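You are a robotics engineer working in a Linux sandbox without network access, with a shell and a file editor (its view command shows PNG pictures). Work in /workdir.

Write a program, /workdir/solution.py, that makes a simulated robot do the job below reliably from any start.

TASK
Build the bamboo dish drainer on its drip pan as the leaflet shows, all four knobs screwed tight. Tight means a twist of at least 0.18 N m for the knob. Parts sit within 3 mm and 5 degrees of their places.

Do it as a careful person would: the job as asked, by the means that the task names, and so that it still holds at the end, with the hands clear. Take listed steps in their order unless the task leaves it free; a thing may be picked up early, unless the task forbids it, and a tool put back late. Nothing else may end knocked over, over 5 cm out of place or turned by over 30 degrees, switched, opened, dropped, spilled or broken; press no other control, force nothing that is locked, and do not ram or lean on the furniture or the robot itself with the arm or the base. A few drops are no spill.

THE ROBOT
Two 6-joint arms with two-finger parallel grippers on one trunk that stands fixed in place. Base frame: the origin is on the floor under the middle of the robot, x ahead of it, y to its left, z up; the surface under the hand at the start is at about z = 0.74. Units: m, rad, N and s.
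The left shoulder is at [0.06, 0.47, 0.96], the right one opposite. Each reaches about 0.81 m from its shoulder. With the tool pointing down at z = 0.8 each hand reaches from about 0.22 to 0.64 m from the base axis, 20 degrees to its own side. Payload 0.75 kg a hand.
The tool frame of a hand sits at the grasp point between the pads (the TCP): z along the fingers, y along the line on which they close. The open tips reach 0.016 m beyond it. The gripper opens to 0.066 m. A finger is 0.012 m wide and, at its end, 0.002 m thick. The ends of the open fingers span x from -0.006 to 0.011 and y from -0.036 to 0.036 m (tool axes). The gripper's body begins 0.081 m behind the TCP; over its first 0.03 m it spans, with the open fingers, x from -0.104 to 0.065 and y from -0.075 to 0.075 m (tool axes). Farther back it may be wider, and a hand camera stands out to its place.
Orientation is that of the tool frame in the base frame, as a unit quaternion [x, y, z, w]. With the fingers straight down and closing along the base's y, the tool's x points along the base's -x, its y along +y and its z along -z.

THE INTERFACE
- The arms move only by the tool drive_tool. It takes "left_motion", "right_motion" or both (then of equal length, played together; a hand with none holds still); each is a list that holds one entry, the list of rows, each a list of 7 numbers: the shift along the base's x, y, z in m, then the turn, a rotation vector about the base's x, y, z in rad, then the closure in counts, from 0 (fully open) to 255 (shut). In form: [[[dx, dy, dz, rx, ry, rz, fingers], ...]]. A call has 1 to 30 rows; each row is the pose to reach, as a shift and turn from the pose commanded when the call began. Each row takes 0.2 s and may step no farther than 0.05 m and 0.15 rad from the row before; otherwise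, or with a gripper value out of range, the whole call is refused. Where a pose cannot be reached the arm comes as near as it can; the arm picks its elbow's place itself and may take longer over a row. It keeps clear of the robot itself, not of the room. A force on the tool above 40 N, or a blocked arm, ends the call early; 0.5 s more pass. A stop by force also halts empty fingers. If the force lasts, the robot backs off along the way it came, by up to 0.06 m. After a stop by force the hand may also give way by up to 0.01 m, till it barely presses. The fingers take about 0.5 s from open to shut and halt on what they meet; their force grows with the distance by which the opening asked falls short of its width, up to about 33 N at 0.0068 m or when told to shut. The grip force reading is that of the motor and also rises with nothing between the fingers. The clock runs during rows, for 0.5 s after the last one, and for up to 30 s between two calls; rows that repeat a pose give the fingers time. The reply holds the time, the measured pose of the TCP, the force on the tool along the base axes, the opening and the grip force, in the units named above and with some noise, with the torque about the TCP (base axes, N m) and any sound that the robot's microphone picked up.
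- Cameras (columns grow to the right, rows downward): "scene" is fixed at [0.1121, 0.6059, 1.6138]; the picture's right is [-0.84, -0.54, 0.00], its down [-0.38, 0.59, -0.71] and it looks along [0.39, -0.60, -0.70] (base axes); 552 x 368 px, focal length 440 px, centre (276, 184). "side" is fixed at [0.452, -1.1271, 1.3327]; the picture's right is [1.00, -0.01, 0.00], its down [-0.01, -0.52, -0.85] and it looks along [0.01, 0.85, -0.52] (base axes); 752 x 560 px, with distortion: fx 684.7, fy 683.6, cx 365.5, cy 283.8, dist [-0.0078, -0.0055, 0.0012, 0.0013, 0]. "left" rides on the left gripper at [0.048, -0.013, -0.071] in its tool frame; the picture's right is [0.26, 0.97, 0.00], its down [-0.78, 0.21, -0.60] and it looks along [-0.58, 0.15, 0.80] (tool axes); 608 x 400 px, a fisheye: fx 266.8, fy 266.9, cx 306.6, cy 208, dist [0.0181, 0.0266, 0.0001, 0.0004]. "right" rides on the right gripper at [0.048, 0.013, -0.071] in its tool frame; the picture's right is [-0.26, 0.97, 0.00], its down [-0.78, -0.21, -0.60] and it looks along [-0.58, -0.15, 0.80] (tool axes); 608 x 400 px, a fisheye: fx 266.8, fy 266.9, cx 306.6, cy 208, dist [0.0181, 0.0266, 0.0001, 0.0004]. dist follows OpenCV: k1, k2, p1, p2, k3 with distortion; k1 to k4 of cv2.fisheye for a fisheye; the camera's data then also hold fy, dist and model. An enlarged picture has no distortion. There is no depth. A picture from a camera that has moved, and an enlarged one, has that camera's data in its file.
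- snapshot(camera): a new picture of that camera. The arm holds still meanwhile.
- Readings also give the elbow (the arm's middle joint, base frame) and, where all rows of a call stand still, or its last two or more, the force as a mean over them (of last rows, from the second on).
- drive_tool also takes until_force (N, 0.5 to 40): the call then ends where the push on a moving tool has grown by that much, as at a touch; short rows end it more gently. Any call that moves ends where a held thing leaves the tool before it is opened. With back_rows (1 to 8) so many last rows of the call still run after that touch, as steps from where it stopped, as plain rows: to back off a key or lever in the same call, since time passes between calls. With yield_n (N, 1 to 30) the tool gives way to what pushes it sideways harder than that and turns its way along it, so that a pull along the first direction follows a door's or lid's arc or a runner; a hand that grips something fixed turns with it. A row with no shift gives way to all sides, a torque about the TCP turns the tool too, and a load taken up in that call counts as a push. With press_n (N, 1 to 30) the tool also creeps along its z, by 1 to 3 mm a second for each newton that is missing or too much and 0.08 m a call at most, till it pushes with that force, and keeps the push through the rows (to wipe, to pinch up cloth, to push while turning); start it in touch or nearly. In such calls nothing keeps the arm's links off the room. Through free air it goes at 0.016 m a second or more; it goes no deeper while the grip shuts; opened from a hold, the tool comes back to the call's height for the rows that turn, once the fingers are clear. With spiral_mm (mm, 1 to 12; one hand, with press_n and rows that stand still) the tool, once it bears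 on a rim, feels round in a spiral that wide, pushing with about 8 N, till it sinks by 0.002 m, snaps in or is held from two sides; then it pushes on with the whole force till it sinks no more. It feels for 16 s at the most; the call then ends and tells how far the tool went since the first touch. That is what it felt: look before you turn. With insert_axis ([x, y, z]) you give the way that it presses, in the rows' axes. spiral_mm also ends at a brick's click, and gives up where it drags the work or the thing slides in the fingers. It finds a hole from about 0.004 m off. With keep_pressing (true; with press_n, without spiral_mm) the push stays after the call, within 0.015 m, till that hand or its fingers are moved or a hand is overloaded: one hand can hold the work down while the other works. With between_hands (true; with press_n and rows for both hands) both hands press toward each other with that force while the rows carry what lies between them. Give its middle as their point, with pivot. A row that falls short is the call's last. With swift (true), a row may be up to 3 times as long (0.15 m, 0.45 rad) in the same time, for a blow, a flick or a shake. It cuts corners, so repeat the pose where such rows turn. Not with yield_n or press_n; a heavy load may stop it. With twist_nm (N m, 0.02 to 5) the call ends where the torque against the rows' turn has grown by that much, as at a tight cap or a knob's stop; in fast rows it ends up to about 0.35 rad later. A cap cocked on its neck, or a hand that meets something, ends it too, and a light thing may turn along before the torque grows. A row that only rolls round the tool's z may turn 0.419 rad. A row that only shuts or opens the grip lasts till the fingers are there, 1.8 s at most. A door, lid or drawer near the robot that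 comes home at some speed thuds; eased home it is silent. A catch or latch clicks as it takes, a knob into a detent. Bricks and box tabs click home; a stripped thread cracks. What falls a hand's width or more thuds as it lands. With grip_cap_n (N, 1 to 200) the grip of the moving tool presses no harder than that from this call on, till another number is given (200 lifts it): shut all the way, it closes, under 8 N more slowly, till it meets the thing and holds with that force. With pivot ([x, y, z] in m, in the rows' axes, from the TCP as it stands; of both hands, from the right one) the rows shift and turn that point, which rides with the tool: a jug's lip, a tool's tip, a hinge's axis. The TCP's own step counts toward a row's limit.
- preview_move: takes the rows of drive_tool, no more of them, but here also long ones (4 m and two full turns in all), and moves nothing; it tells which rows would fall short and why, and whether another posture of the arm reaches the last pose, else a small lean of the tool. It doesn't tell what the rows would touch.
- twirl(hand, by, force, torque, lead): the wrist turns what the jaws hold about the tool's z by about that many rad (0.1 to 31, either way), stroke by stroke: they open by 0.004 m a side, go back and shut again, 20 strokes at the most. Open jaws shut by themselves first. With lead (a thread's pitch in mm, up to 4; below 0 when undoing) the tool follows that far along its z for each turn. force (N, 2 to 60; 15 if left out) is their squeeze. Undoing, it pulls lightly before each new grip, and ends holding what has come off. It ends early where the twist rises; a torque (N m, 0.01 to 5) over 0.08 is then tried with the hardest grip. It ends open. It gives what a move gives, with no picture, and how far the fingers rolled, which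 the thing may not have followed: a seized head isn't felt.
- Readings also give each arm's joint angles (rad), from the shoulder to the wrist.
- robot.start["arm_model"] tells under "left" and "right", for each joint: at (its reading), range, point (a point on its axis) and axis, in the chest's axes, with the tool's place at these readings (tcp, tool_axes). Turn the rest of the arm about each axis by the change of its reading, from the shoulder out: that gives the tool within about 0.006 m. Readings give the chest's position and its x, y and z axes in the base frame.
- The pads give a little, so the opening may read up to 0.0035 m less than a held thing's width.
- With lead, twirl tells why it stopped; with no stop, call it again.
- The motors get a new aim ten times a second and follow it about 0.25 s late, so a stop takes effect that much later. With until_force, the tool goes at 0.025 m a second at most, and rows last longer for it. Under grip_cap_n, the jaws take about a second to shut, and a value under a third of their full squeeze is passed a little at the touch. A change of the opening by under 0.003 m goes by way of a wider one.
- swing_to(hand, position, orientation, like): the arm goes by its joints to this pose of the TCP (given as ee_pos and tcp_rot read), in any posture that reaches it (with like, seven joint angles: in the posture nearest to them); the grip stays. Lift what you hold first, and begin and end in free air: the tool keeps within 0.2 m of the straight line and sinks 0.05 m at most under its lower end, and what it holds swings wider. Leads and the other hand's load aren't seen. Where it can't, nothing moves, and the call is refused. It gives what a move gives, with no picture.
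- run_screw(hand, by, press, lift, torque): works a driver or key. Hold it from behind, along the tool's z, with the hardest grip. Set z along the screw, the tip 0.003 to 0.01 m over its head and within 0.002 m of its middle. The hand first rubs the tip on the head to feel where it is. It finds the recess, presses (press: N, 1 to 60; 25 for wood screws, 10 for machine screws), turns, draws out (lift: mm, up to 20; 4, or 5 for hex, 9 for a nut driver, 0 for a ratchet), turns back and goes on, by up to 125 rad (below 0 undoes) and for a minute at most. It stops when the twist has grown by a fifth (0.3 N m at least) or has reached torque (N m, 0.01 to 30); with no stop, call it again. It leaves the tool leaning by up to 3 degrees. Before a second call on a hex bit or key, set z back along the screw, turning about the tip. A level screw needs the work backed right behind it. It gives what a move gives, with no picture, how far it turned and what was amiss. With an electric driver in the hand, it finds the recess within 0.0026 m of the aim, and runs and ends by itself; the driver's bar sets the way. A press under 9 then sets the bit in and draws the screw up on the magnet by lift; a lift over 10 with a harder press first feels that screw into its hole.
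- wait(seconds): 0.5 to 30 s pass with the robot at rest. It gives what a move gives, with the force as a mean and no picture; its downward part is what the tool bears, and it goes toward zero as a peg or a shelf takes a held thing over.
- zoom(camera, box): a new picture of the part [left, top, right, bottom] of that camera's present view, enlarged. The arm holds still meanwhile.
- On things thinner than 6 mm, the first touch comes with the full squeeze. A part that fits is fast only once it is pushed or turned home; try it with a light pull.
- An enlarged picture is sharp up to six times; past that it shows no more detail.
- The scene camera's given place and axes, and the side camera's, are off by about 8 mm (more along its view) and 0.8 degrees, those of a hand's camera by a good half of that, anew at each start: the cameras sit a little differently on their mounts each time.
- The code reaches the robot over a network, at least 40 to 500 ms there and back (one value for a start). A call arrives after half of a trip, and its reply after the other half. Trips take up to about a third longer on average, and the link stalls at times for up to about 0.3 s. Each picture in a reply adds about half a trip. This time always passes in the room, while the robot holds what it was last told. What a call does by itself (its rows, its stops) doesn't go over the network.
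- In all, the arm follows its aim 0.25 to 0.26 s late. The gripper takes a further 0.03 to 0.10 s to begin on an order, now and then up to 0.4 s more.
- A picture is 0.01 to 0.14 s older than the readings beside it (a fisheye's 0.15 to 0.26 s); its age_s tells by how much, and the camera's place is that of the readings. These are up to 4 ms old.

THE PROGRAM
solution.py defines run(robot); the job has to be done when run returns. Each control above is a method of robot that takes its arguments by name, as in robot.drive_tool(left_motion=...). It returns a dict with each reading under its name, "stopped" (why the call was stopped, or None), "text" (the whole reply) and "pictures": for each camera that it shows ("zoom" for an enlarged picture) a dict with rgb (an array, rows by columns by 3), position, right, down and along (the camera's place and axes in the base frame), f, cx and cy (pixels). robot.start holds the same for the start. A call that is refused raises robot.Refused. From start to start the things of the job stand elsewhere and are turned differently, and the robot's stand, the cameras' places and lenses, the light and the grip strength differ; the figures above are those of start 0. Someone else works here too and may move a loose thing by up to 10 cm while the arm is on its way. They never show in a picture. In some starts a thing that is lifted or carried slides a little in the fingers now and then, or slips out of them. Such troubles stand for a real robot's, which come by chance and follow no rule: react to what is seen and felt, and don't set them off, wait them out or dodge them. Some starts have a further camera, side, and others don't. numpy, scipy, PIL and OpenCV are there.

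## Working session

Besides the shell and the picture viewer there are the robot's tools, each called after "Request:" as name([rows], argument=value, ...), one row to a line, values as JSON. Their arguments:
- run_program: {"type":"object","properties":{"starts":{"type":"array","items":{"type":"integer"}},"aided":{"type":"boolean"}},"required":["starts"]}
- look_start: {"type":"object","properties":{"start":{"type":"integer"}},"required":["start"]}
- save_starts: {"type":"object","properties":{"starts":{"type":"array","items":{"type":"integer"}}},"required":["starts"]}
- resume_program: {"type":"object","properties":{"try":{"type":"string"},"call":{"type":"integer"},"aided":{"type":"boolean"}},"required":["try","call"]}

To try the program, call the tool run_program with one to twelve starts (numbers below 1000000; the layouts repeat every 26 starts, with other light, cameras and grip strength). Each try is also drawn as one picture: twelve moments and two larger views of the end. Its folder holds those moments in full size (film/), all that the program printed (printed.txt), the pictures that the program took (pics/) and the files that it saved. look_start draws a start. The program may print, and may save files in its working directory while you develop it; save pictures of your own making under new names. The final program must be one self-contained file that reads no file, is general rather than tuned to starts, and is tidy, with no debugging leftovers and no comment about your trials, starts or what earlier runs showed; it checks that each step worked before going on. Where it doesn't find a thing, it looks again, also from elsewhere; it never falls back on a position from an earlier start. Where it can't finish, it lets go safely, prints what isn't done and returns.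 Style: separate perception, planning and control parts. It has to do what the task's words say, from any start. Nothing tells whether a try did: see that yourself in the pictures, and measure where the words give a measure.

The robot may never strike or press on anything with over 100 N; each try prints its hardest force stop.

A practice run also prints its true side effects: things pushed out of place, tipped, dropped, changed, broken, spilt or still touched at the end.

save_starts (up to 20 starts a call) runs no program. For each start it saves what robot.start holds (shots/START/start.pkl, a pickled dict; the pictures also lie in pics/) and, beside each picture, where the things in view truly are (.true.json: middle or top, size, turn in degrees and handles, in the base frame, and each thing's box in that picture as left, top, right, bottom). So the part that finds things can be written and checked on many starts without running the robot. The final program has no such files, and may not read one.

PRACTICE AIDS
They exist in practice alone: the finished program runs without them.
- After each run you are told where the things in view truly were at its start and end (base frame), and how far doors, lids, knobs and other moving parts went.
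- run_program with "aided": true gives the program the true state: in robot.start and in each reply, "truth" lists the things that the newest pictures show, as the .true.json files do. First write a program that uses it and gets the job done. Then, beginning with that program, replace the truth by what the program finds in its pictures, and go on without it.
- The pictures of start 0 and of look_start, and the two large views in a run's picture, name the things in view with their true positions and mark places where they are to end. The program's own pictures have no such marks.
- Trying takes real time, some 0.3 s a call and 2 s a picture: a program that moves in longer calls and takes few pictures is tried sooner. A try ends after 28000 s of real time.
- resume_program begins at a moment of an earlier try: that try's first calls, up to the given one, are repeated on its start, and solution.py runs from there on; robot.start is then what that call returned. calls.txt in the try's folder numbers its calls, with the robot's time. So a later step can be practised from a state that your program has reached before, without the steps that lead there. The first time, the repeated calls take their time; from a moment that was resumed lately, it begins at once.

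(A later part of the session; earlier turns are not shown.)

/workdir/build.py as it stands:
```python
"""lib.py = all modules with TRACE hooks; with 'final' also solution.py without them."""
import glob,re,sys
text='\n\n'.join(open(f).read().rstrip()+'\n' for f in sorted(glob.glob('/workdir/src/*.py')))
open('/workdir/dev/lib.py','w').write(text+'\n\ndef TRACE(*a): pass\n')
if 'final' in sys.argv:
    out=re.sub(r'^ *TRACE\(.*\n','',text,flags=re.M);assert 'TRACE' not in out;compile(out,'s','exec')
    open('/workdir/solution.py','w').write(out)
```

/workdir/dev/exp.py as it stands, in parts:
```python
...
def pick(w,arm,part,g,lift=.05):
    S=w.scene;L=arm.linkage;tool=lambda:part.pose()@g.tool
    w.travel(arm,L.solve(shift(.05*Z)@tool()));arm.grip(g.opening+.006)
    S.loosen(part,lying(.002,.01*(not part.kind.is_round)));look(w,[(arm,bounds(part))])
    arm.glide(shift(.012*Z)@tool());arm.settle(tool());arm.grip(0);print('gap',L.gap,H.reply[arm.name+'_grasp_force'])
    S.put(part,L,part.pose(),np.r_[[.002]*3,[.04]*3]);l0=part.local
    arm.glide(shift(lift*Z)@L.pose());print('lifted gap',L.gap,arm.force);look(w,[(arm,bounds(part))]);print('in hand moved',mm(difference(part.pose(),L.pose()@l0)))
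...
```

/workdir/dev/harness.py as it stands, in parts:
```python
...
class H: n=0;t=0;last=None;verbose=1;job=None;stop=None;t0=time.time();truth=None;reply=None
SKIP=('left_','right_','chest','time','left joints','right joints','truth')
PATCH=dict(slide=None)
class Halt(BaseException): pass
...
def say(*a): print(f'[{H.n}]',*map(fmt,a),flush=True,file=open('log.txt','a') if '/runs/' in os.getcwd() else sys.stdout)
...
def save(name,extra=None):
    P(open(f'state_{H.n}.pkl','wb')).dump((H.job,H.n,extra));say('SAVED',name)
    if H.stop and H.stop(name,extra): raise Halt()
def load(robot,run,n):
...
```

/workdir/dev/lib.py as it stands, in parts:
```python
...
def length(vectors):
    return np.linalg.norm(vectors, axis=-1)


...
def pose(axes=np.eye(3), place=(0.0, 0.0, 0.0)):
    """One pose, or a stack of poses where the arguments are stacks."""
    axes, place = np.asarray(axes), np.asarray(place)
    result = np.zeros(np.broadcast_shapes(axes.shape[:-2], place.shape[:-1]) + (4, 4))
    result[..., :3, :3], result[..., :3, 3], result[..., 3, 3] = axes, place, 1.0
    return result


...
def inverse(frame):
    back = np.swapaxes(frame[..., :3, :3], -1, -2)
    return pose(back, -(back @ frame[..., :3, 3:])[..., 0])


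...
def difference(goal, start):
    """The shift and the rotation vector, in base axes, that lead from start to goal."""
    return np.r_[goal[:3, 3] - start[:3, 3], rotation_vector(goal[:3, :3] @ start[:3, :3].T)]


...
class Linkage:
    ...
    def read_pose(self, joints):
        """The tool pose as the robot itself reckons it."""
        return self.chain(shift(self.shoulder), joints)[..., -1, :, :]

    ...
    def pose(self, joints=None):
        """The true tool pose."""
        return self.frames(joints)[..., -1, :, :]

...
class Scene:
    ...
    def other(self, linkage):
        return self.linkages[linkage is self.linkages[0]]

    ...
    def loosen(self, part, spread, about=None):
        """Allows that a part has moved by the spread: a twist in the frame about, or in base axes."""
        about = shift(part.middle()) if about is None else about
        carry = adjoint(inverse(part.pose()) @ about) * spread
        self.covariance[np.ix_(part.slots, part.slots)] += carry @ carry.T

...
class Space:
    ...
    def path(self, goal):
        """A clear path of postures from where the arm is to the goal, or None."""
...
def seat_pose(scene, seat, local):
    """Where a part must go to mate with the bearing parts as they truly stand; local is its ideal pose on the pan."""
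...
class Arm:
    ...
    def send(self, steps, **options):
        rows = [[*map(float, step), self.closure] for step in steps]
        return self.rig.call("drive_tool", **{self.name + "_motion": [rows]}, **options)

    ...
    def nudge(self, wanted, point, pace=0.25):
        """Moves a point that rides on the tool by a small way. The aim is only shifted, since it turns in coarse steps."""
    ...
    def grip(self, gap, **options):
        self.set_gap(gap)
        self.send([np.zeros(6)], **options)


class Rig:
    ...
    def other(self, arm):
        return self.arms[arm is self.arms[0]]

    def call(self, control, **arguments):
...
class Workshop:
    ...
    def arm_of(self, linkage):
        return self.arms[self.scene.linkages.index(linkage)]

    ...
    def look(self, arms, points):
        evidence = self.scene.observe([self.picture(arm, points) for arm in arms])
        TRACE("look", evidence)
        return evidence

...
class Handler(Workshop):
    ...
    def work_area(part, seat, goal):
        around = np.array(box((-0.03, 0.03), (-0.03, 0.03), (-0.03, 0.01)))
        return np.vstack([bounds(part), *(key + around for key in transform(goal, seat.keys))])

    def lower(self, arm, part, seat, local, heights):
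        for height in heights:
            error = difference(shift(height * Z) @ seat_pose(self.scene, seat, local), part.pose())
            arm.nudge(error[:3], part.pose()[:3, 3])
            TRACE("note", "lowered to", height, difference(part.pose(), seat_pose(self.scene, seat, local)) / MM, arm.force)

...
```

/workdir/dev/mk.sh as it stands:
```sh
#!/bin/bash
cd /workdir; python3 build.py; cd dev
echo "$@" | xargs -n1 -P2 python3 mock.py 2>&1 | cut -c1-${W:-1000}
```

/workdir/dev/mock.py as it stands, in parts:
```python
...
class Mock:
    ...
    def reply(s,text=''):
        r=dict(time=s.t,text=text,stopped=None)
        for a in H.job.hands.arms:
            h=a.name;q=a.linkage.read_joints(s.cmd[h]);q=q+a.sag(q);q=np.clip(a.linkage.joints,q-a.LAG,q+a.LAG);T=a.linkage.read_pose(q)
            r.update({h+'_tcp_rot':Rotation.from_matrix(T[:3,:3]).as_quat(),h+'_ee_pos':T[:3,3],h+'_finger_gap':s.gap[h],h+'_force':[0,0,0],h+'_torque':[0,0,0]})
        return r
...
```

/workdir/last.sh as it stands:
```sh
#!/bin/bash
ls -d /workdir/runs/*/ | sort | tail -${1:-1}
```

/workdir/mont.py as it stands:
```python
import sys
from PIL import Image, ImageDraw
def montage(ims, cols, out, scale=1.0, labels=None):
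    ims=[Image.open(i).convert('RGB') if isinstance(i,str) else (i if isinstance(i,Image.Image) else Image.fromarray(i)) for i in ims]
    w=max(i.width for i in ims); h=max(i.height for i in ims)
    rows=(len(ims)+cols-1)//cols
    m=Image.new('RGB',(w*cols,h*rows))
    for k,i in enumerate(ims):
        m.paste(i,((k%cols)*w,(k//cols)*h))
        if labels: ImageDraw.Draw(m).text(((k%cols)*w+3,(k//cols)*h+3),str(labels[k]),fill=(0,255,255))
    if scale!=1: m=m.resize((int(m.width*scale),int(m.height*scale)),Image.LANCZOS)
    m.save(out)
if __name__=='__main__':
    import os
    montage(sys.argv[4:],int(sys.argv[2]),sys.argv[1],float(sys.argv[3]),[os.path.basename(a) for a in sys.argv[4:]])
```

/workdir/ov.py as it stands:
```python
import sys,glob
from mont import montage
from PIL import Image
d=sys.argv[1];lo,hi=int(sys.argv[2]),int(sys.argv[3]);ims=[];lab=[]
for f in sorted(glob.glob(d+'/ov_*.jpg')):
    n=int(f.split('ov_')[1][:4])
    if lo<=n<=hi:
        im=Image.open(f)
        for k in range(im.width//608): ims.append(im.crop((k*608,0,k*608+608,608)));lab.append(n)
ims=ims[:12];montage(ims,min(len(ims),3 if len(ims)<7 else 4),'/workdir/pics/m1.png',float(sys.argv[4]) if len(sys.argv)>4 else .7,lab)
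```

Request:
resume_program(try="015_start2", call=149, aided=true)

```text
start 2: the program ran to its end; ended at 242 s after 0 calls; force stops 0; side effects: none; picture: runs/017_start2/film.png
truly, at the start (base frame, m): drip pan middle [0.541, -0.16, 0.753], turned -96.0 degrees; end frame middle [0.554, -0.39, 0.75], turned -94.0 degrees; end frame middle [0.618, -0.562, 0.75], turned -91.0 degrees; slat middle [0.523, 0.027, 0.748], turned -3.0 degrees; slat middle [0.506, 0.07, 0.748], turned 0.0 degrees; slat middle [0.514, 0.108, 0.748], turned 4.0 degrees; slat middle [0.509, 0.153, 0.748], turned -3.0 degrees; slat middle [0.503, 0.195, 0.748], turned 2.0 degrees; four-peg rail middle [0.413, 0.328, 0.747], turned 18.0 degrees; long peg middle [0.385, -0.41, 0.803], turned -97.0 degrees; long peg middle [0.38, -0.451, 0.803], turned -97.0 degrees; long peg middle [0.375, -0.493, 0.803], turned -97.0 degrees; long peg middle [0.37, -0.535, 0.803], turned -97.0 degrees; three-peg rail middle [0.333, -0.074, 0.747], turned -92.0 degrees; short peg middle [0.341, -0.425, 0.786], turned -97.0 degrees; short peg middle [0.336, -0.467, 0.786], turned -97.0 degrees
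truly, at the end (base frame, m): drip pan middle [0.54, -0.16, 0.753], turned -96.0 degrees; end frame middle [0.552, -0.046, 0.8], turned 84.0 degrees; end frame middle [0.527, -0.275, 0.8], turned -96.0 degrees; slat middle [0.51, -0.157, 0.793], turned 84.0 degrees; slat middle [0.54, -0.161, 0.793], turned 84.0 degrees; slat middle [0.514, 0.108, 0.748], turned 4.0 degrees; slat middle [0.509, 0.153, 0.748], turned -3.0 degrees; slat middle [0.503, 0.195, 0.748], turned 2.0 degrees; four-peg rail middle [0.413, 0.328, 0.747], turned 18.0 degrees; long peg middle [0.385, -0.41, 0.803], turned -97.0 degrees; long peg middle [0.38, -0.451, 0.803], turned -97.0 degrees; long peg middle [0.375, -0.493, 0.803], turned -97.0 degrees; long peg middle [0.37, -0.535, 0.803], turned -97.0 degrees; three-peg rail middle [0.333, -0.074, 0.747], turned -92.0 degrees; short peg middle [0.341, -0.425, 0.786], turned -97.0 degrees; short peg middle [0.336, -0.467, 0.786], turned -97.0 degrees
```

Request:
resume_program(try="015_start9", call=34, aided=true)

```text
start 9: the program ran to its end; ended at 51 s after 0 calls; force stops 0; side effects: none; picture: runs/018_start9/film.png
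truly, at the start (base frame, m): drip pan middle [0.558, 0.006, 0.753], turned -89.0 degrees; end frame middle [0.6, -0.245, 0.75], turned -91.0 degrees; end frame middle [0.592, -0.412, 0.75], turned -117.0 degrees; slat middle [0.593, 0.179, 0.748], turned -4.0 degrees; slat middle [0.644, 0.24, 0.748], turned 4.0 degrees; slat middle [0.346, 0.401, 0.748], turned -84.0 degrees; slat middle [0.517, 0.291, 0.748], turned -3.0 degrees; slat middle [0.53, 0.343, 0.748], turned -6.0 degrees; four-peg rail middle [0.551, 0.402, 0.747], turned -1.0 degrees; long peg middle [0.408, -0.21, 0.803], turned -86.0 degrees; long peg middle [0.411, -0.252, 0.803], turned -86.0 degrees; long peg middle [0.414, -0.293, 0.803], turned -86.0 degrees; long peg middle [0.417, -0.335, 0.803], turned -86.0 degrees; three-peg rail middle [0.392, -0.025, 0.747], turned -93.0 degrees; short peg middle [0.368, -0.234, 0.786], turned -86.0 degrees; short peg middle [0.371, -0.276, 0.786], turned -86.0 degrees
truly, at the end (base frame, m): drip pan middle [0.558, 0.006, 0.753], turned -89.0 degrees; end frame middle [0.6, -0.245, 0.75], turned -91.0 degrees; end frame middle [0.592, -0.412, 0.75], turned -117.0 degrees; slat middle [0.593, 0.179, 0.748], turned -4.0 degrees; slat middle [0.644, 0.24, 0.748], turned 4.0 degrees; slat middle [0.346, 0.401, 0.748], turned -84.0 degrees; slat middle [0.517, 0.291, 0.748], turned -3.0 degrees; slat middle [0.53, 0.343, 0.748], turned -6.0 degrees; four-peg rail middle [0.551, 0.402, 0.747], turned -1.0 degrees; long peg middle [0.408, -0.21, 0.803], turned -86.0 degrees; long peg middle [0.411, -0.252, 0.803], turned -86.0 degrees; long peg middle [0.414, -0.293, 0.803], turned -86.0 degrees; long peg middle [0.417, -0.335, 0.803], turned -86.0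 degrees; three-peg rail middle [0.392, -0.025, 0.747], turned -93.0 degrees; short peg middle [0.368, -0.234, 0.786], turned -86.0 degrees; short peg middle [0.371, -0.276, 0.786], turned -86.0 degrees
```

```bash
cd /workdir; tail -6 runs/017_start2/log.txt; ps aux | grep mock | head -3 | cut -c1-150; kill -- -$(cat /tmp/bash_jobs.1000/b5067a772e08/pid); cat /tmp/bash_jobs.1000/b5067a772e08/stdout
```

```text
         ~~~~~~~~~~~^^
  File "/workdir/dev/lib.py", line 2146, in advance
    elif step is not self.planned_step:
                     ^^^^^^^^^^^^^^^^^
AttributeError: 'Job' object has no attribute 'planned_step'. Did you mean: 'planned_for'?

agent     3916  0.0  0.0   3528  2408 ?        S    04:50   0:00 xargs -n1 -P2 python3 mock.py
```

```bash
cd /workdir/dev && sed -i 's/PATCH=dict(slide=None)/PATCH=dict(slide=None,planned_step=None)/' harness.py; sed -i 's/-P2 python3/-P2 timeout 100 python3/' mk.sh; timeout 25 python3 mock.py 2 v | grep "OP\|SETB" | cut -c1-110 > /tmp/a.txt & timeout 25 python3 mock.py 0 v | grep "OP\|SETB" | cut -c1-110 > /tmp/b.txt; wait; tail -5 /tmp/a.txt; tail -12 /tmp/b.txt
```

```text
423 OP leg short peg (0.33,-0.43,-97) ('(0.34,-0.12,-84)', 0, None) t 765 real 20 cpu 20
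435 OP pick short peg (0.33,-0.47,-97) R0/0 t 782 real 21 cpu 21
441 OP leg short peg (0.33,-0.47,-97) ('(0.32,-0.19,73)', 0, None) t 795 real 21 cpu 21
453 OP pick short peg (0.32,-0.51,-97) R0/0 t 815 real 21 cpu 21
458 OP leg short peg (0.32,-0.51,-97) ('(0.30,-0.25,-84)', 0, None) t 825 real 21 cpu 21
330 OP leg knob (0.41,0.01,-59) ('(0.56,0.45,23)', 1, None) t 566 real 17 cpu 17
342 OP pick knob (0.68,0.36,108) L0/18 t 587 real 18 cpu 18
347 OP leg knob (0.68,0.36,108) ('(0.45,0.11,25)', False, None) t 594 real 18 cpu 18
354 OP pick knob (0.45,0.11,25) L0/0 t 607 real 18 cpu 18
359 OP leg knob (0.45,0.11,25) ('(0.39,0.44,-89)', 0, None) t 613 real 18 cpu 18
372 OP slide drip pan (0.47,0.33,-89) ('L80/0', '(0.47,0.36,-89)') t 637 real 19 cpu 19
380 OP slide drip pan (0.47,0.36,-89) ('L80/0', '(0.47,0.33,-89)') t 651 real 19 cpu 19
388 OP slide drip pan (0.47,0.33,-89) ('L80/0', '(0.47,0.36,-89)') t 659 real 20 cpu 20
396 OP slide drip pan (0.47,0.36,-89) ('L80/0', '(0.47,0.33,-89)') t 668 real 21 cpu 21
404 OP slide drip pan (0.47,0.33,-89) ('L80/0', '(0.47,0.36,-89)') t 676 real 21 cpu 21
412 OP slide drip pan (0.47,0.36,-89) ('L80/0', '(0.47,0.33,-89)') t 684 real 22 cpu 22
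420 OP slide drip pan (0.47,0.33,-89) ('L80/0', '(0.47,0.36,-89)') t 693 real 22 cpu 23
```

Request:
resume_program(try="015_start2", call=149, aided=true)

```text
start 2: the program ran to its end; ended at 680 s after 258 calls; force stops 0; side effects: dishrack knob1 is still touched; picture: runs/019_start2/film.png
truly, at the start (base frame, m): drip pan middle [0.541, -0.16, 0.753], turned -96.0 degrees; end frame middle [0.554, -0.39, 0.75], turned -94.0 degrees; end frame middle [0.618, -0.562, 0.75], turned -91.0 degrees; slat middle [0.523, 0.027, 0.748], turned -3.0 degrees; slat middle [0.506, 0.07, 0.748], turned 0.0 degrees; slat middle [0.514, 0.108, 0.748], turned 4.0 degrees; slat middle [0.509, 0.153, 0.748], turned -3.0 degrees; slat middle [0.503, 0.195, 0.748], turned 2.0 degrees; four-peg rail middle [0.413, 0.328, 0.747], turned 18.0 degrees; long peg middle [0.385, -0.41, 0.803], turned -97.0 degrees; long peg middle [0.38, -0.451, 0.803], turned -97.0 degrees; long peg middle [0.375, -0.493, 0.803], turned -97.0 degrees; long peg middle [0.37, -0.535, 0.803], turned -97.0 degrees; three-peg rail middle [0.333, -0.074, 0.747], turned -92.0 degrees; short peg middle [0.341, -0.425, 0.786], turned -97.0 degrees; short peg middle [0.336, -0.467, 0.786], turned -97.0 degrees
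truly, at the end (base frame, m): drip pan middle [0.456, -0.08, 0.753], turned -88.0 degrees; end frame middle [0.452, 0.035, 0.8], turned 92.0 degrees; end frame middle [0.459, -0.195, 0.8], turned -88.0 degrees; slat middle [0.426, -0.081, 0.793], turned 92.0 degrees; slat middle [0.456, -0.081, 0.793], turned 92.0 degrees; slat middle [0.396, -0.081, 0.793], turned -88.0 degrees; slat middle [0.428, -0.077, 0.809], turned -89.0 degrees; slat middle [0.518, -0.078, 0.797], turned -90.0 degrees; four-peg rail middle [0.371, -0.082, 0.839], turned 92.0 degrees; long peg middle [0.385, -0.41, 0.803], turned -97.0 degrees; long peg middle [0.38, -0.451, 0.803], turned -97.0 degrees; long peg middle [0.375, -0.493, 0.803], turned -97.0 degrees; long peg middle [0.37, -0.535, 0.803], turned -97.0 degrees; three-peg rail middle [0.54, -0.078, 0.839], turned -88.0 degrees; short peg middle [0.341, -0.425, 0.786], turned -97.0 degrees; short peg middle [0.336, -0.467, 0.786], turned -97.0 degrees
```

```bash
cd /workdir; grep -v "look\|SAVED\|settle" $(./last.sh)/log.txt | cut -c1-130
```

```text
[149] OP pick three-peg rail (0.33,-0.08,-92) R0/0 t 0 real 2 cpu 2
[157]    closed 0.0211 0.022
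[158] OP leg three-peg rail (0.33,-0.08,-91) ('(0.53,-0.49,40)', 43, None) t 259 real 13 cpu 2
[165] OP slide drip pan (0.53,-0.16,-96) ('R115/0', '(0.42,-0.09,-76)') t 274 real 25 cpu 3
[171]    closed 0.0186 0.02
[172]    slid [13.1 -10.2 0.5 -4.7 -4.9 -28.2] [10.7 1.9 3.3] 0.0186
[177] SETBACK the drip pan is not where it was
[208]     lead drip pan 0.6255 [456.0 -88.0 753.0] [0.68]
[208] OP pick slat (0.51,0.10,3) L32/24 t 356 real 94 cpu 8
[213]    closed 0.011 0.012
[214] OP leg slat (0.51,0.10,2) ('(0.40,-0.09,-88)', 2, None) t 367 real 100 cpu 8
[219]    moved in hand [2.2 0.1 -1.2 -26.7 1.6 9.4] doubt 2.056
[220]    lined up [2.1 -0.1 22.3 -7.5 -5.2 -2.3]
[223]    moved in hand [-0.5 0.4 1.0 23.0 8.5 -5.0] doubt 3.248
[224]    lined up [-0.7 0.7 12.4 6.1 3.1 -1.7]
[225]    lowered to 0.0133 [-0.6 0.1 11.6 0.6 -0.4 -1.7] [-4.7 6.6 0.4]
[226]    lowered to 0.0113 [-0.1 -0.3 11.8 -0.7 -1.8 -1.4] [-3.7 3.4 0.8]
[227]    lowered to 0.0063 [0.3 -0.1 6.5 -8.6 -8.6 0.4] [0.5 -1.1 0.9]
[228]    lowered to 0.0013 [-0.2 -1.6 2.2 -12.5 -13.3 2.4] [-0.5 -0.7 2.6]
[229]    lowered to -0.001 [-0.3 -1.9 0.9 -18.0 -13.7 3.1] [1.1 -2.0 5.7]
[231]    seen [-0.2 0.6 1.0 -15.4 -0.1 2.9]
[234]    released [-0.5 0.9 -0.8 -2.2 14.3 1.2]
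[235] OP pick slat (0.50,0.15,176) L32/24 t 400 real 135 cpu 10
[242]    closed 0.011 0.012
[243] OP leg slat (0.50,0.15,176) ('(0.43,-0.09,91)', 1, None) t 416 real 145 cpu 11
[248]    moved in hand [2.6 -0.5 4.6 -28.2 -30.2 2.3] doubt 0.915
[249]    lined up [-0.3 -0.3 20.7 -3.4 -0.8 -3.9]
[252]    moved in hand [0.5 2.6 -5.1 18.1 -10.9 9.5] doubt 0.5783
[253]    lined up [1.8 -0.6 15.3 -3.1 -3.6 9.3]
[254]    lowered to 0.0133 [1.3 -0.3 14.3 -1.7 -2.2 9.2] [6.3 -7.4 0.5]
[255]    lowered to 0.0113 [1.4 -0.3 14.3 -5.6 -3.2 12.9] [6.0 -7.3 4.8]
[256]    lowered to 0.0063 [1.6 -1.5 14.9 -19.2 -12.3 16.9] [3.4 -3.3 10.1]
[257]    lowered to 0.0013 [2.7 -3.7 14.9 -38.8 -22.1 19.8] [1.3 0.8 16.2]
[258]    lowered to -0.001 [3.1 -4.8 13.1 -58.1 -35.5 21.4] [0.0 2.8 23.7]
[260]    seen [1.4 -0.7 14.9 -4.8 -75.2 -5.7]
[263]    released [-0.1 6.6 -6.5 22.4 -52.8 4.3]
[264] OP pick slat (0.50,0.19,-178) L32/36 t 450 real 186 cpu 13
[270]    closed 0 0.012
[271] SETBACK the fingers missed the slat
[272] OP pick slat (0.49,0.19,-178) L32/36 t 467 real 198 cpu 15
[274] SETBACK the slat is not where it was
[279]     lead slat 0.5593 [536.0 300.0 748.0] [0.0]
[293]     lead slat 0.8382 [452.0 256.0 748.0] [1.0]
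[293] OP pick slat (0.45,0.25,26) L32/36 t 509 real 231 cpu 20
[299]    closed 0.011 0.012
[300] OP leg slat (0.45,0.25,25) ('(0.38,0.00,-90)', False, 'R32/24') t 522 real 238 cpu 20
[309]    closed 0.011 0.012
[311] OP leg slat (0.38,0.00,-90) ('(0.51,-0.08,-88)', 0, None) t 544 real 257 cpu 21
[315]    moved in hand [0.1 0.7 1.0 -3.2 11.7 -3.2] doubt 1.419
[316]    lined up [-2.3 2.0 19.2 -3.0 -0.4 11.9]
[319]    moved in hand [-0.4 -0.6 1.3 -4.4 10.3 -0.5] doubt 0.3817
[320]    lined up [0.3 -0.6 12.6 2.7 1.5 -2.0]
[321]    lowered to 0.0133 [0.6 -0.7 13.1 1.0 7.7 -12.4] [-6.0 -3.8 0.6]
[322]    lowered to 0.0113 [0.2 -0.6 11.8 -0.4 8.5 -9.3] [-6.3 -3.5 1.2]
[323]    lowered to 0.0063 [-0.0 -0.3 6.7 -1.6 9.9 -8.9] [-6.0 -4.2 2.5]
[324]    lowered to 0.0013 [1.5 0.8 4.3 7.8 -1.6 -6.4] [1.6 -1.7 10.0]
[325]    lowered to -0.001 [1.3 0.8 2.1 16.1 -7.6 -10.0] [0.8 -0.8 12.6]
[327]    seen [1.2 -0.0 3.1 31.3 -3.9 -18.3]
[330]    released [2.2 0.0 3.0 34.1 0.1 -20.4]
[331] OP pick four-peg rail (0.41,0.32,-162) L2/24 t 569 real 288 cpu 24
[338]    closed 0.021 0.022
[339] OP leg four-peg rail (0.41,0.32,-162) ('(0.37,-0.09,-88)', 1, None) t 581 real 296 cpu 24
[343]    moved in hand [1.4 0.9 -0.5 -1.3 3.5 0.1] doubt 0.8357
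[344]    lined up [1.2 0.2 31.9 1.8 -2.3 -0.3]
[347]    moved in hand [-0.0 -0.4 1.1 -2.1 -2.5 -1.2] doubt 0.3648
[348]    lined up [0.7 -0.2 29.4 2.3 1.2 -1.4]
[349]    lowered to 0.0275 [0.5 0.1 28.1 3.9 3.0 -0.3] [0.4 -0.6 1.8]
[350]    lowered to 0.0255 [0.7 -0.0 24.1 2.6 1.7 2.5] [-0.3 -1.1 2.2]
[351]    lowered to 0.0205 [0.5 0.1 19.8 2.8 2.3 6.2] [-0.3 -0.8 1.2]
[352]    lowered to 0.0155 [-0.4 0.3 13.4 1.8 0.0 5.4] [1.4 -0.7 2.0]
[353]    lowered to 0.0105 [-0.7 0.1 8.8 1.4 1.3 -0.0] [0.0 -0.9 1.7]
[354]    lowered to 0.0055 [-0.5 -0.0 5.8 1.6 1.9 3.3] [1.0 -1.6 1.8]
[355]    lowered to 0.0005 [-0.4 -0.2 -0.1 1.8 1.7 4.3] [0.5 -0.8 1.9]
[356]    lowered to -0.001 [-0.3 -0.8 -0.8 -2.8 3.1 5.7] [1.9 -3.5 5.5]
[358]    seen [-0.0 -0.5 -0.6 -1.9 -3.6 2.9]
[361]    released [0.1 -0.2 -0.3 0.3 -5.0 3.1]
[362] OP pick three-peg rail (0.53,-0.49,39) R1/24 t 611 real 330 cpu 26
[367]    closed 0.0214 0.022
[368] OP leg three-peg rail (0.53,-0.49,39) ('(0.54,-0.08,-88)', 0, None) t 622 real 338 cpu 26
[373]    moved in hand [-0.4 -0.4 0.1 2.9 -6.2 2.7] doubt 0.5876
[374]    lined up [-0.9 -0.9 26.0 -8.6 10.4 -2.6]
[377]    moved in hand [0.1 -0.1 0.1 -2.9 8.1 2.2] doubt 0.4934
[378]    lined up [-1.1 0.1 28.2 -3.0 0.8 4.7]
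[379]    lowered to 0.0275 [-1.3 -1.1 25.0 -1.4 1.9 8.1] [8.2 5.2 -0.9]
[380]    lowered to 0.0255 [0.8 -0.8 26.7 4.7 -6.0 5.1] [-2.5 -2.7 -0.9]
[381]    lowered to 0.0205 [2.0 1.0 24.0 15.9 -17.8 1.9] [9.8 4.1 3.8]
[382]    lowered to 0.0155 [2.0 1.1 23.8 28.2 -28.4 0.4] [7.7 4.3 6.3]
[383]    lowered to 0.0105 [2.0 1.7 23.6 43.5 -41.7 -1.5] [5.9 2.1 12.4]
[384]    lowered to 0.0055 [2.7 4.8 22.3 74.6 -63.4 -1.7] [0.7 -1.0 23.1]
[385]    lowered to 0.0005 [-3.1 -1.7 -10.9 62.7 -49.4 -1.1] [4.7 3.1 16.5]
[386]    lowered to -0.001 [-3.6 -2.8 -10.5 43.9 -30.4 0.5] [-6.4 -2.5 4.3]
[388]    seen [-2.1 -2.7 -1.5 -5.0 -9.3 -6.0]
[391]    released [-1.8 -2.0 -1.5 -6.0 2.5 -3.4]
[392] OP pick knob (0.32,0.10,61) L0/0 t 656 real 381 cpu 29
[397]    closed 0.0258 0.0278
[398] OP leg knob (0.32,0.10,61) ('(0.36,0.03,69)', 3, None) t 667 real 389 cpu 29
[402]    moved in hand [0.8 1.8 0.1 2.5 24.0 1.1] doubt 0.4154
[403]    lined up [1.1 -0.7 19.0 1.0 0.5 -6.0]
[406]    moved in hand [-0.5 0.3 0.3 6.1 -18.1 0.1] doubt 0.3069
[407]    lined up [0.1 0.5 13.2 1.4 5.6 1.6]
```

```bash
cd /workdir && grep "^\[\(17[0-9]\|26[4-9]\|27[0-9]\|208\)\]" runs/019_start2/log.txt | grep look | cut -c1-150; tail -2 runs/019_start2/calls.txt; head -3 runs/019_start2/calls.txt; cat > solution.py <<'E'
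import sys; sys.path.insert(0,'/workdir/dev')
from harness import *
def run(robot):
    H.verbose=2
    job,(part,seat,local)=load(robot,'019_start2',407);h=job.hands;S=job.scene;arm=h.arm_of(part.parent);L=arm.linkage
    h.lower(arm,part,seat,local,[.0125,.011,.009,.007]);g=inverse(part.local)
    def st(t): say(t,difference(L.pose()@inverse(g),seat_pose(S,seat,local))[:3]*1e3,'tcp',(L.pose()[:3,3]-seat_pose(S,seat,local)[:3,3])*1e3,'axis',L.pose()[:2,2]*1e3,'q',L.joints,'gap',L.gap,arm.force,H.t)
    def see():
        S.loosen(part,np.r_[.001,.001,.003,.03,.03,0]);h.look(h.arms,h.work_area(part,seat,S.pan.pose()@local));say('seen',difference(part.pose(),seat_pose(S,seat,local))*1e3)
    see();st('down');S.put(part,S.pan,part.pose(),SETTLING)
    for by in (6.28,12.56,31,31,31):
        r=h.rig.call('twirl',hand=arm.name,by=by,force=15,torque=.3,lead=1.0);st('twirl');see();save('tw')
        if 'rise' in r['text'] or 'tight' in r['text']: break
E
```

```text
[177]    look pa:221/6 fr:327/14 fr:193/34 sl:41/87 sl:297/6 sl:235/39 kn:50/100 kn:56/74
[208]    look bl:50/100 ra:35/100 sl:40/73 sl:62/32 sl:41/43 kn:15/94 pe:20/100 pe:14/95 pe:12/80 pe:13/94
[208]    look pa:90/65 bl:50/100 ra:34/100 fr:39/77 fr:128/86 sl:36/80 sl:25/71 sl:32/50 sl:133/98 sl:135/0 kn:15/94 pe:20/100 pe:14/95 pe:12/80 pe:13
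[267]    look sl:184/100
[274]    look sl:180/0
[279]    look pa:26/74 ra:127/99 fr:28/87 kn:24/100 kn:31/100
406 678.3 s zoom
407 679.8 s drive_tool
1 3.2 s drive_tool
2 8.1 s drive_tool
3 8.4 s zoom
```

Request:
resume_program(try="019_start2", call=407, aided=true)

```text
start 2: the program ran to its end; ended at 768 s after 21 calls; force stops 0; side effects: dishrack knob1 is still touched; picture: runs/020_start2/film.png
truly, at the start (base frame, m): drip pan middle [0.541, -0.16, 0.753], turned -96.0 degrees; end frame middle [0.554, -0.39, 0.75], turned -94.0 degrees; end frame middle [0.618, -0.562, 0.75], turned -91.0 degrees; slat middle [0.523, 0.027, 0.748], turned -3.0 degrees; slat middle [0.506, 0.07, 0.748], turned 0.0 degrees; slat middle [0.514, 0.108, 0.748], turned 4.0 degrees; slat middle [0.509, 0.153, 0.748], turned -3.0 degrees; slat middle [0.503, 0.195, 0.748], turned 2.0 degrees; four-peg rail middle [0.413, 0.328, 0.747], turned 18.0 degrees; long peg middle [0.385, -0.41, 0.803], turned -97.0 degrees; long peg middle [0.38, -0.451, 0.803], turned -97.0 degrees; long peg middle [0.375, -0.493, 0.803], turned -97.0 degrees; long peg middle [0.37, -0.535, 0.803], turned -97.0 degrees; three-peg rail middle [0.333, -0.074, 0.747], turned -92.0 degrees; short peg middle [0.341, -0.425, 0.786], turned -97.0 degrees; short peg middle [0.336, -0.467, 0.786], turned -97.0 degrees
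truly, at the end (base frame, m): drip pan middle [0.456, -0.08, 0.753], turned -88.0 degrees; end frame middle [0.453, 0.035, 0.801], turned 92.0 degrees; end frame middle [0.459, -0.195, 0.8], turned -88.0 degrees; slat middle [0.427, -0.081, 0.793], turned 91.0 degrees; slat middle [0.456, -0.081, 0.793], turned 91.0 degrees; slat middle [0.396, -0.082, 0.793], turned -88.0 degrees; slat middle [0.429, -0.077, 0.809], turned -89.0 degrees; slat middle [0.518, -0.079, 0.797], turned -90.0 degrees; four-peg rail middle [0.372, -0.083, 0.839], turned 92.0 degrees; long peg middle [0.385, -0.41, 0.803], turned -97.0 degrees; long peg middle [0.38, -0.451, 0.803], turned -97.0 degrees; long peg middle [0.375, -0.493, 0.803], turned -97.0 degrees; long peg middle [0.37, -0.535, 0.803], turned -97.0 degrees; three-peg rail middle [0.54, -0.078, 0.839], turned -88.0 degrees; short peg middle [0.341, -0.425, 0.786], turned -97.0 degrees; short peg middle [0.336, -0.467, 0.786], turned -97.0 degrees
```

```bash
cd /workdir; grep -v "SAVED\|settle" $(./last.sh)/log.txt | cut -c1-330
```

```text
[408]    lowered to 0.0125 [-0.2 1.0 11.8 3.3 7.7 1.8] [1.0 -2.6 1.6]
[409]    lowered to 0.011 [0.2 0.2 12.6 5.0 9.9 1.1] [-3.8 7.3 -1.1]
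[410]    lowered to 0.009 [-0.4 -0.0 8.5 3.2 9.6 2.1] [1.3 -2.0 1.9]
[411]    lowered to 0.007 [0.2 -0.8 5.9 1.7 5.4 2.8] [-0.4 -0.7 0.5]
[413]    look pa:108/89 ra:222/83 fr:82/69 sl:15/100 sl:12/0 sl:51/38 sl:34/0 kn:205/51
[413] seen [0.0 -0.6 5.5 7.1 -7.0 4.1]
[413] down [0.1 -0.7 5.8] tcp [-0.1 -1.8 24.5] axis [3.3 -5.2] q [-1.0 0.7 1.1 0.1 1.3 -1.1] gap 0.0258 [-0.4 -0.7 0.5] 684
[414] CALL twirl None ['fingers rolled: 6.283', 'strokes: 5']
[414] twirl [-0.2 -3.2 9.4] tcp [-0.0 -1.9 28.0] axis [-1.4 0.4] q [-1.0 0.7 1.1 0.1 1.3 2.1] gap 0.0659 [0.6 -1.4 0.4] 733.8
[416]    look pa:58/84 ra:259/83 fr:149/90 sl:189/75 sl:110/89 kn:338/62
[416] seen [-0.5 -0.4 4.8 -4.5 0.5 4.4]
[417] CALL twirl the grip shut on nothing ['fingers rolled: 0.524', 'strokes: 1', 'stopped: the grip shut on nothing']
[417] twirl [5.2 -1.6 19.1] tcp [4.5 -2.5 37.8] axis [4.3 -9.7] q [-1.0 0.7 1.0 0.1 1.3 -0.5] gap 0 [1.7 -1.4 2.9] 756
[419]    look pa:143/88 ra:230/63 fr:53/69 sl:14/100 sl:27/100 kn:237/56
[419] seen [-0.0 -0.3 4.4 14.9 -14.2 4.4]
[420] CALL twirl the jaws are shut, and hold nothing ['fingers rolled: 0.0', 'strokes: 0', 'stopped: the jaws are shut, and hold nothing']
[420] twirl [5.0 -1.4 19.0] tcp [4.3 -2.3 37.7] axis [4.3 -9.7] q [-1.0 0.7 1.0 0.1 1.3 -0.5] gap 0 [0.7 -1.5 3.3] 759.6
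[422]    look pa:144/89 ra:224/74 fr:52/74 sl:15/100 sl:25/100 kn:236/56
[422] seen [-0.1 -0.3 4.4 17.1 -19.3 6.2]
[423] CALL twirl the jaws are shut, and hold nothing ['fingers rolled: 0.0', 'strokes: 0', 'stopped: the jaws are shut, and hold nothing']
[423] twirl [4.9 -1.3 19.0] tcp [4.2 -2.2 37.7] axis [4.4 -9.7] q [-1.0 0.7 1.0 0.1 1.3 -0.5] gap 0 [0.8 -1.2 3.9] 763.1
[425]    look pa:143/87 ra:226/88 fr:54/73 sl:15/100 sl:24/100 kn:238/32
[425] seen [-0.1 -0.3 4.4 17.2 -19.3 6.2]
[426] CALL twirl the jaws are shut, and hold nothing ['fingers rolled: 0.0', 'strokes: 0', 'stopped: the jaws are shut, and hold nothing']
[426] twirl [4.9 -1.2 18.9] tcp [4.1 -2.1 37.6] axis [4.5 -9.8] q [-1.0 0.7 1.0 0.1 1.3 -0.5] gap 0 [0.5 -0.7 3.3] 766.8
[428]    look pa:142/85 ra:224/93 fr:54/70 sl:14/100 sl:24/100 kn:237/56
[428] seen [-0.2 -0.2 4.4 17.7 -18.5 8.3]
```

```bash
cd /workdir && python3 ov.py runs/020_start2 413 419 .8
```

```text
(no output)
```

View /workdir/pics/m1.png

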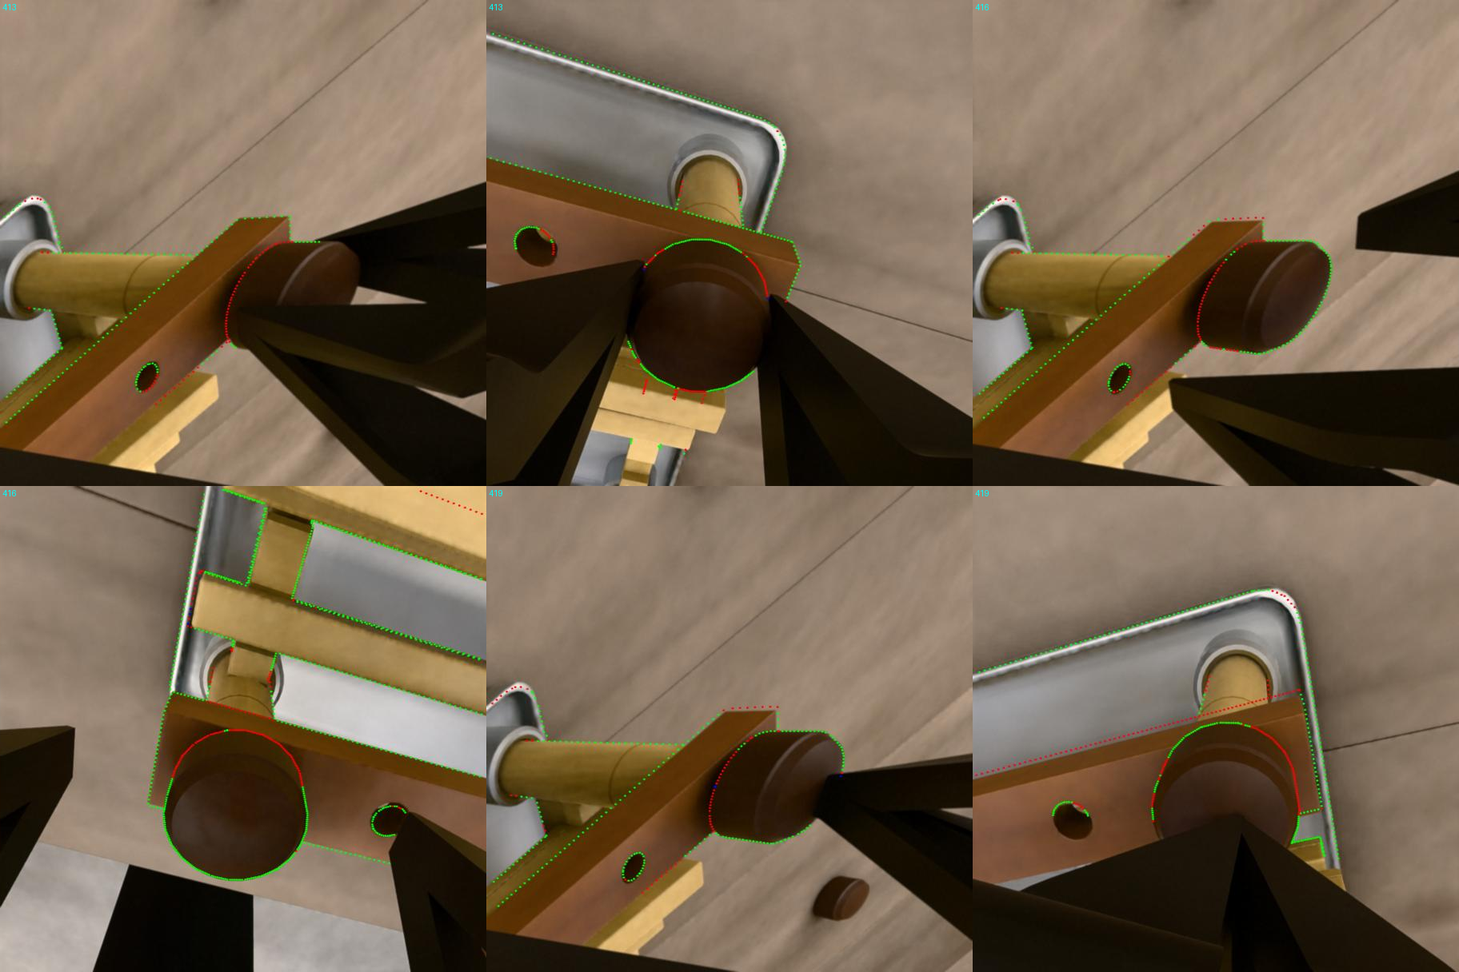

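```bash
cd /workdir && cat > solution.py <<'E'
import sys; sys.path.insert(0,'/workdir/dev')
from harness import *
def run(robot):
    job,(part,seat,local)=load(robot,'019_start2',407);h=job.hands;S=job.scene;arm=h.arm_of(part.parent);L=arm.linkage
    h.lower(arm,part,seat,local,[.0125,.010,.007,.004,.002])
    def st(t): say(t,'tcp',(L.pose()[:3,3]-seat_pose(S,seat,local)[:3,3])*1e3,'axis',L.pose()[:2,2]*1e3,'q6 %.3f'%L.joints[5],'gap',L.gap,arm.force,'Tz %.3f'%(np.array(H.reply[arm.name+'_torque'])@L.pose()[:3,2]),H.reply[arm.name+'_grasp_force'],H.t)
    def see():
        S.loosen(part,np.r_[.001,.001,.003,.03,.03,0]);h.look([h.rig.other(arm)],h.work_area(part,seat,S.pan.pose()@local));say('seen',difference(part.pose(),seat_pose(S,seat,local))*1e3)
    def roll(a,step=.4,**k):
        ax=L.read_pose(arm.aim())[:3,2];n=int(abs(a)/step)+1
        return arm.send([np.r_[0,0,0,ax*a*(i+1)/n] for i in range(n)],**k)['stopped']
    st('down');S.put(part,S.pan,part.pose(),SETTLING)
    try:
      for k in range(9):
        s=roll(2.9-L.joints[5],twist_nm=.12);st('stroke');see()
        if s: break
        arm.grip(.04)
        for j in range(3 if k<2 else 1): roll(-5.8/(3 if k<2 else 1));st('  back')
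        p=seat_pose(S,seat,local)[:3,3]*(1,1,0)+Z*(part.pose()[2,3]+.0195)
        for j in range(3):
            e=p-L.pose()[:3,3]
            if length(e)>.001: arm.nudge(e,p);st('  nudge')
        arm.grip(0,grip_cap_n=12);st('  closed')
      save('snug')
      arm.grip(.04);roll(-1-L.joints[5]);st('  back');p=seat_pose(S,seat,local)[:3,3]+Z*.0195
      for j in range(3):
            e=p-L.pose()[:3,3]
            if length(e)>.001: arm.nudge(e,p);st('  nudge')
      for cap in (8,12,20,200):
        arm.grip(0,grip_cap_n=cap);st('closed')
        for j in range(3): roll(.03,.02);st('  tighten')
        roll(.2,.05);st('  tighten')
    except Exception: say(traceback.format_exc()[-400:])
E
```

```text
(no output)
```

Request:
resume_program(try="019_start2", call=407, aided=true)

```text
start 2: the program ran to its end; ended at 820 s after 81 calls; force stops 0; side effects: dishrack knob1 is still touched; picture: runs/021_start2/film.png
truly, at the start (base frame, m): drip pan middle [0.541, -0.16, 0.753], turned -96.0 degrees; end frame middle [0.554, -0.39, 0.75], turned -94.0 degrees; end frame middle [0.618, -0.562, 0.75], turned -91.0 degrees; slat middle [0.523, 0.027, 0.748], turned -3.0 degrees; slat middle [0.506, 0.07, 0.748], turned 0.0 degrees; slat middle [0.514, 0.108, 0.748], turned 4.0 degrees; slat middle [0.509, 0.153, 0.748], turned -3.0 degrees; slat middle [0.503, 0.195, 0.748], turned 2.0 degrees; four-peg rail middle [0.413, 0.328, 0.747], turned 18.0 degrees; long peg middle [0.385, -0.41, 0.803], turned -97.0 degrees; long peg middle [0.38, -0.451, 0.803], turned -97.0 degrees; long peg middle [0.375, -0.493, 0.803], turned -97.0 degrees; long peg middle [0.37, -0.535, 0.803], turned -97.0 degrees; three-peg rail middle [0.333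, -0.074, 0.747], turned -92.0 degrees; short peg middle [0.341, -0.425, 0.786], turned -97.0 degrees; short peg middle [0.336, -0.467, 0.786], turned -97.0 degrees
truly, at the end (base frame, m): drip pan middle [0.46, -0.083, 0.753], turned -89.0 degrees; end frame middle [0.459, 0.031, 0.8], turned 91.0 degrees; end frame middle [0.462, -0.198, 0.8], turned -89.0 degrees; slat middle [0.431, -0.085, 0.793], turned 91.0 degrees; slat middle [0.461, -0.084, 0.793], turned 91.0 degrees; slat middle [0.401, -0.085, 0.793], turned -89.0 degrees; slat middle [0.434, -0.081, 0.809], turned -90.0 degrees; slat middle [0.523, -0.083, 0.797], turned -91.0 degrees; four-peg rail middle [0.375, -0.085, 0.839], turned 90.0 degrees; long peg middle [0.385, -0.41, 0.803], turned -97.0 degrees; long peg middle [0.38, -0.451, 0.803], turned -97.0 degrees; long peg middle [0.375, -0.493, 0.803], turned -97.0 degrees; long peg middle [0.37, -0.535, 0.803], turned -97.0 degrees; three-peg rail middle [0.545, -0.083, 0.839], turned -89.0 degrees; short peg middle [0.341, -0.425, 0.786], turned -97.0 degrees; short peg middle [0.336, -0.467, 0.786], turned -97.0 degrees
```

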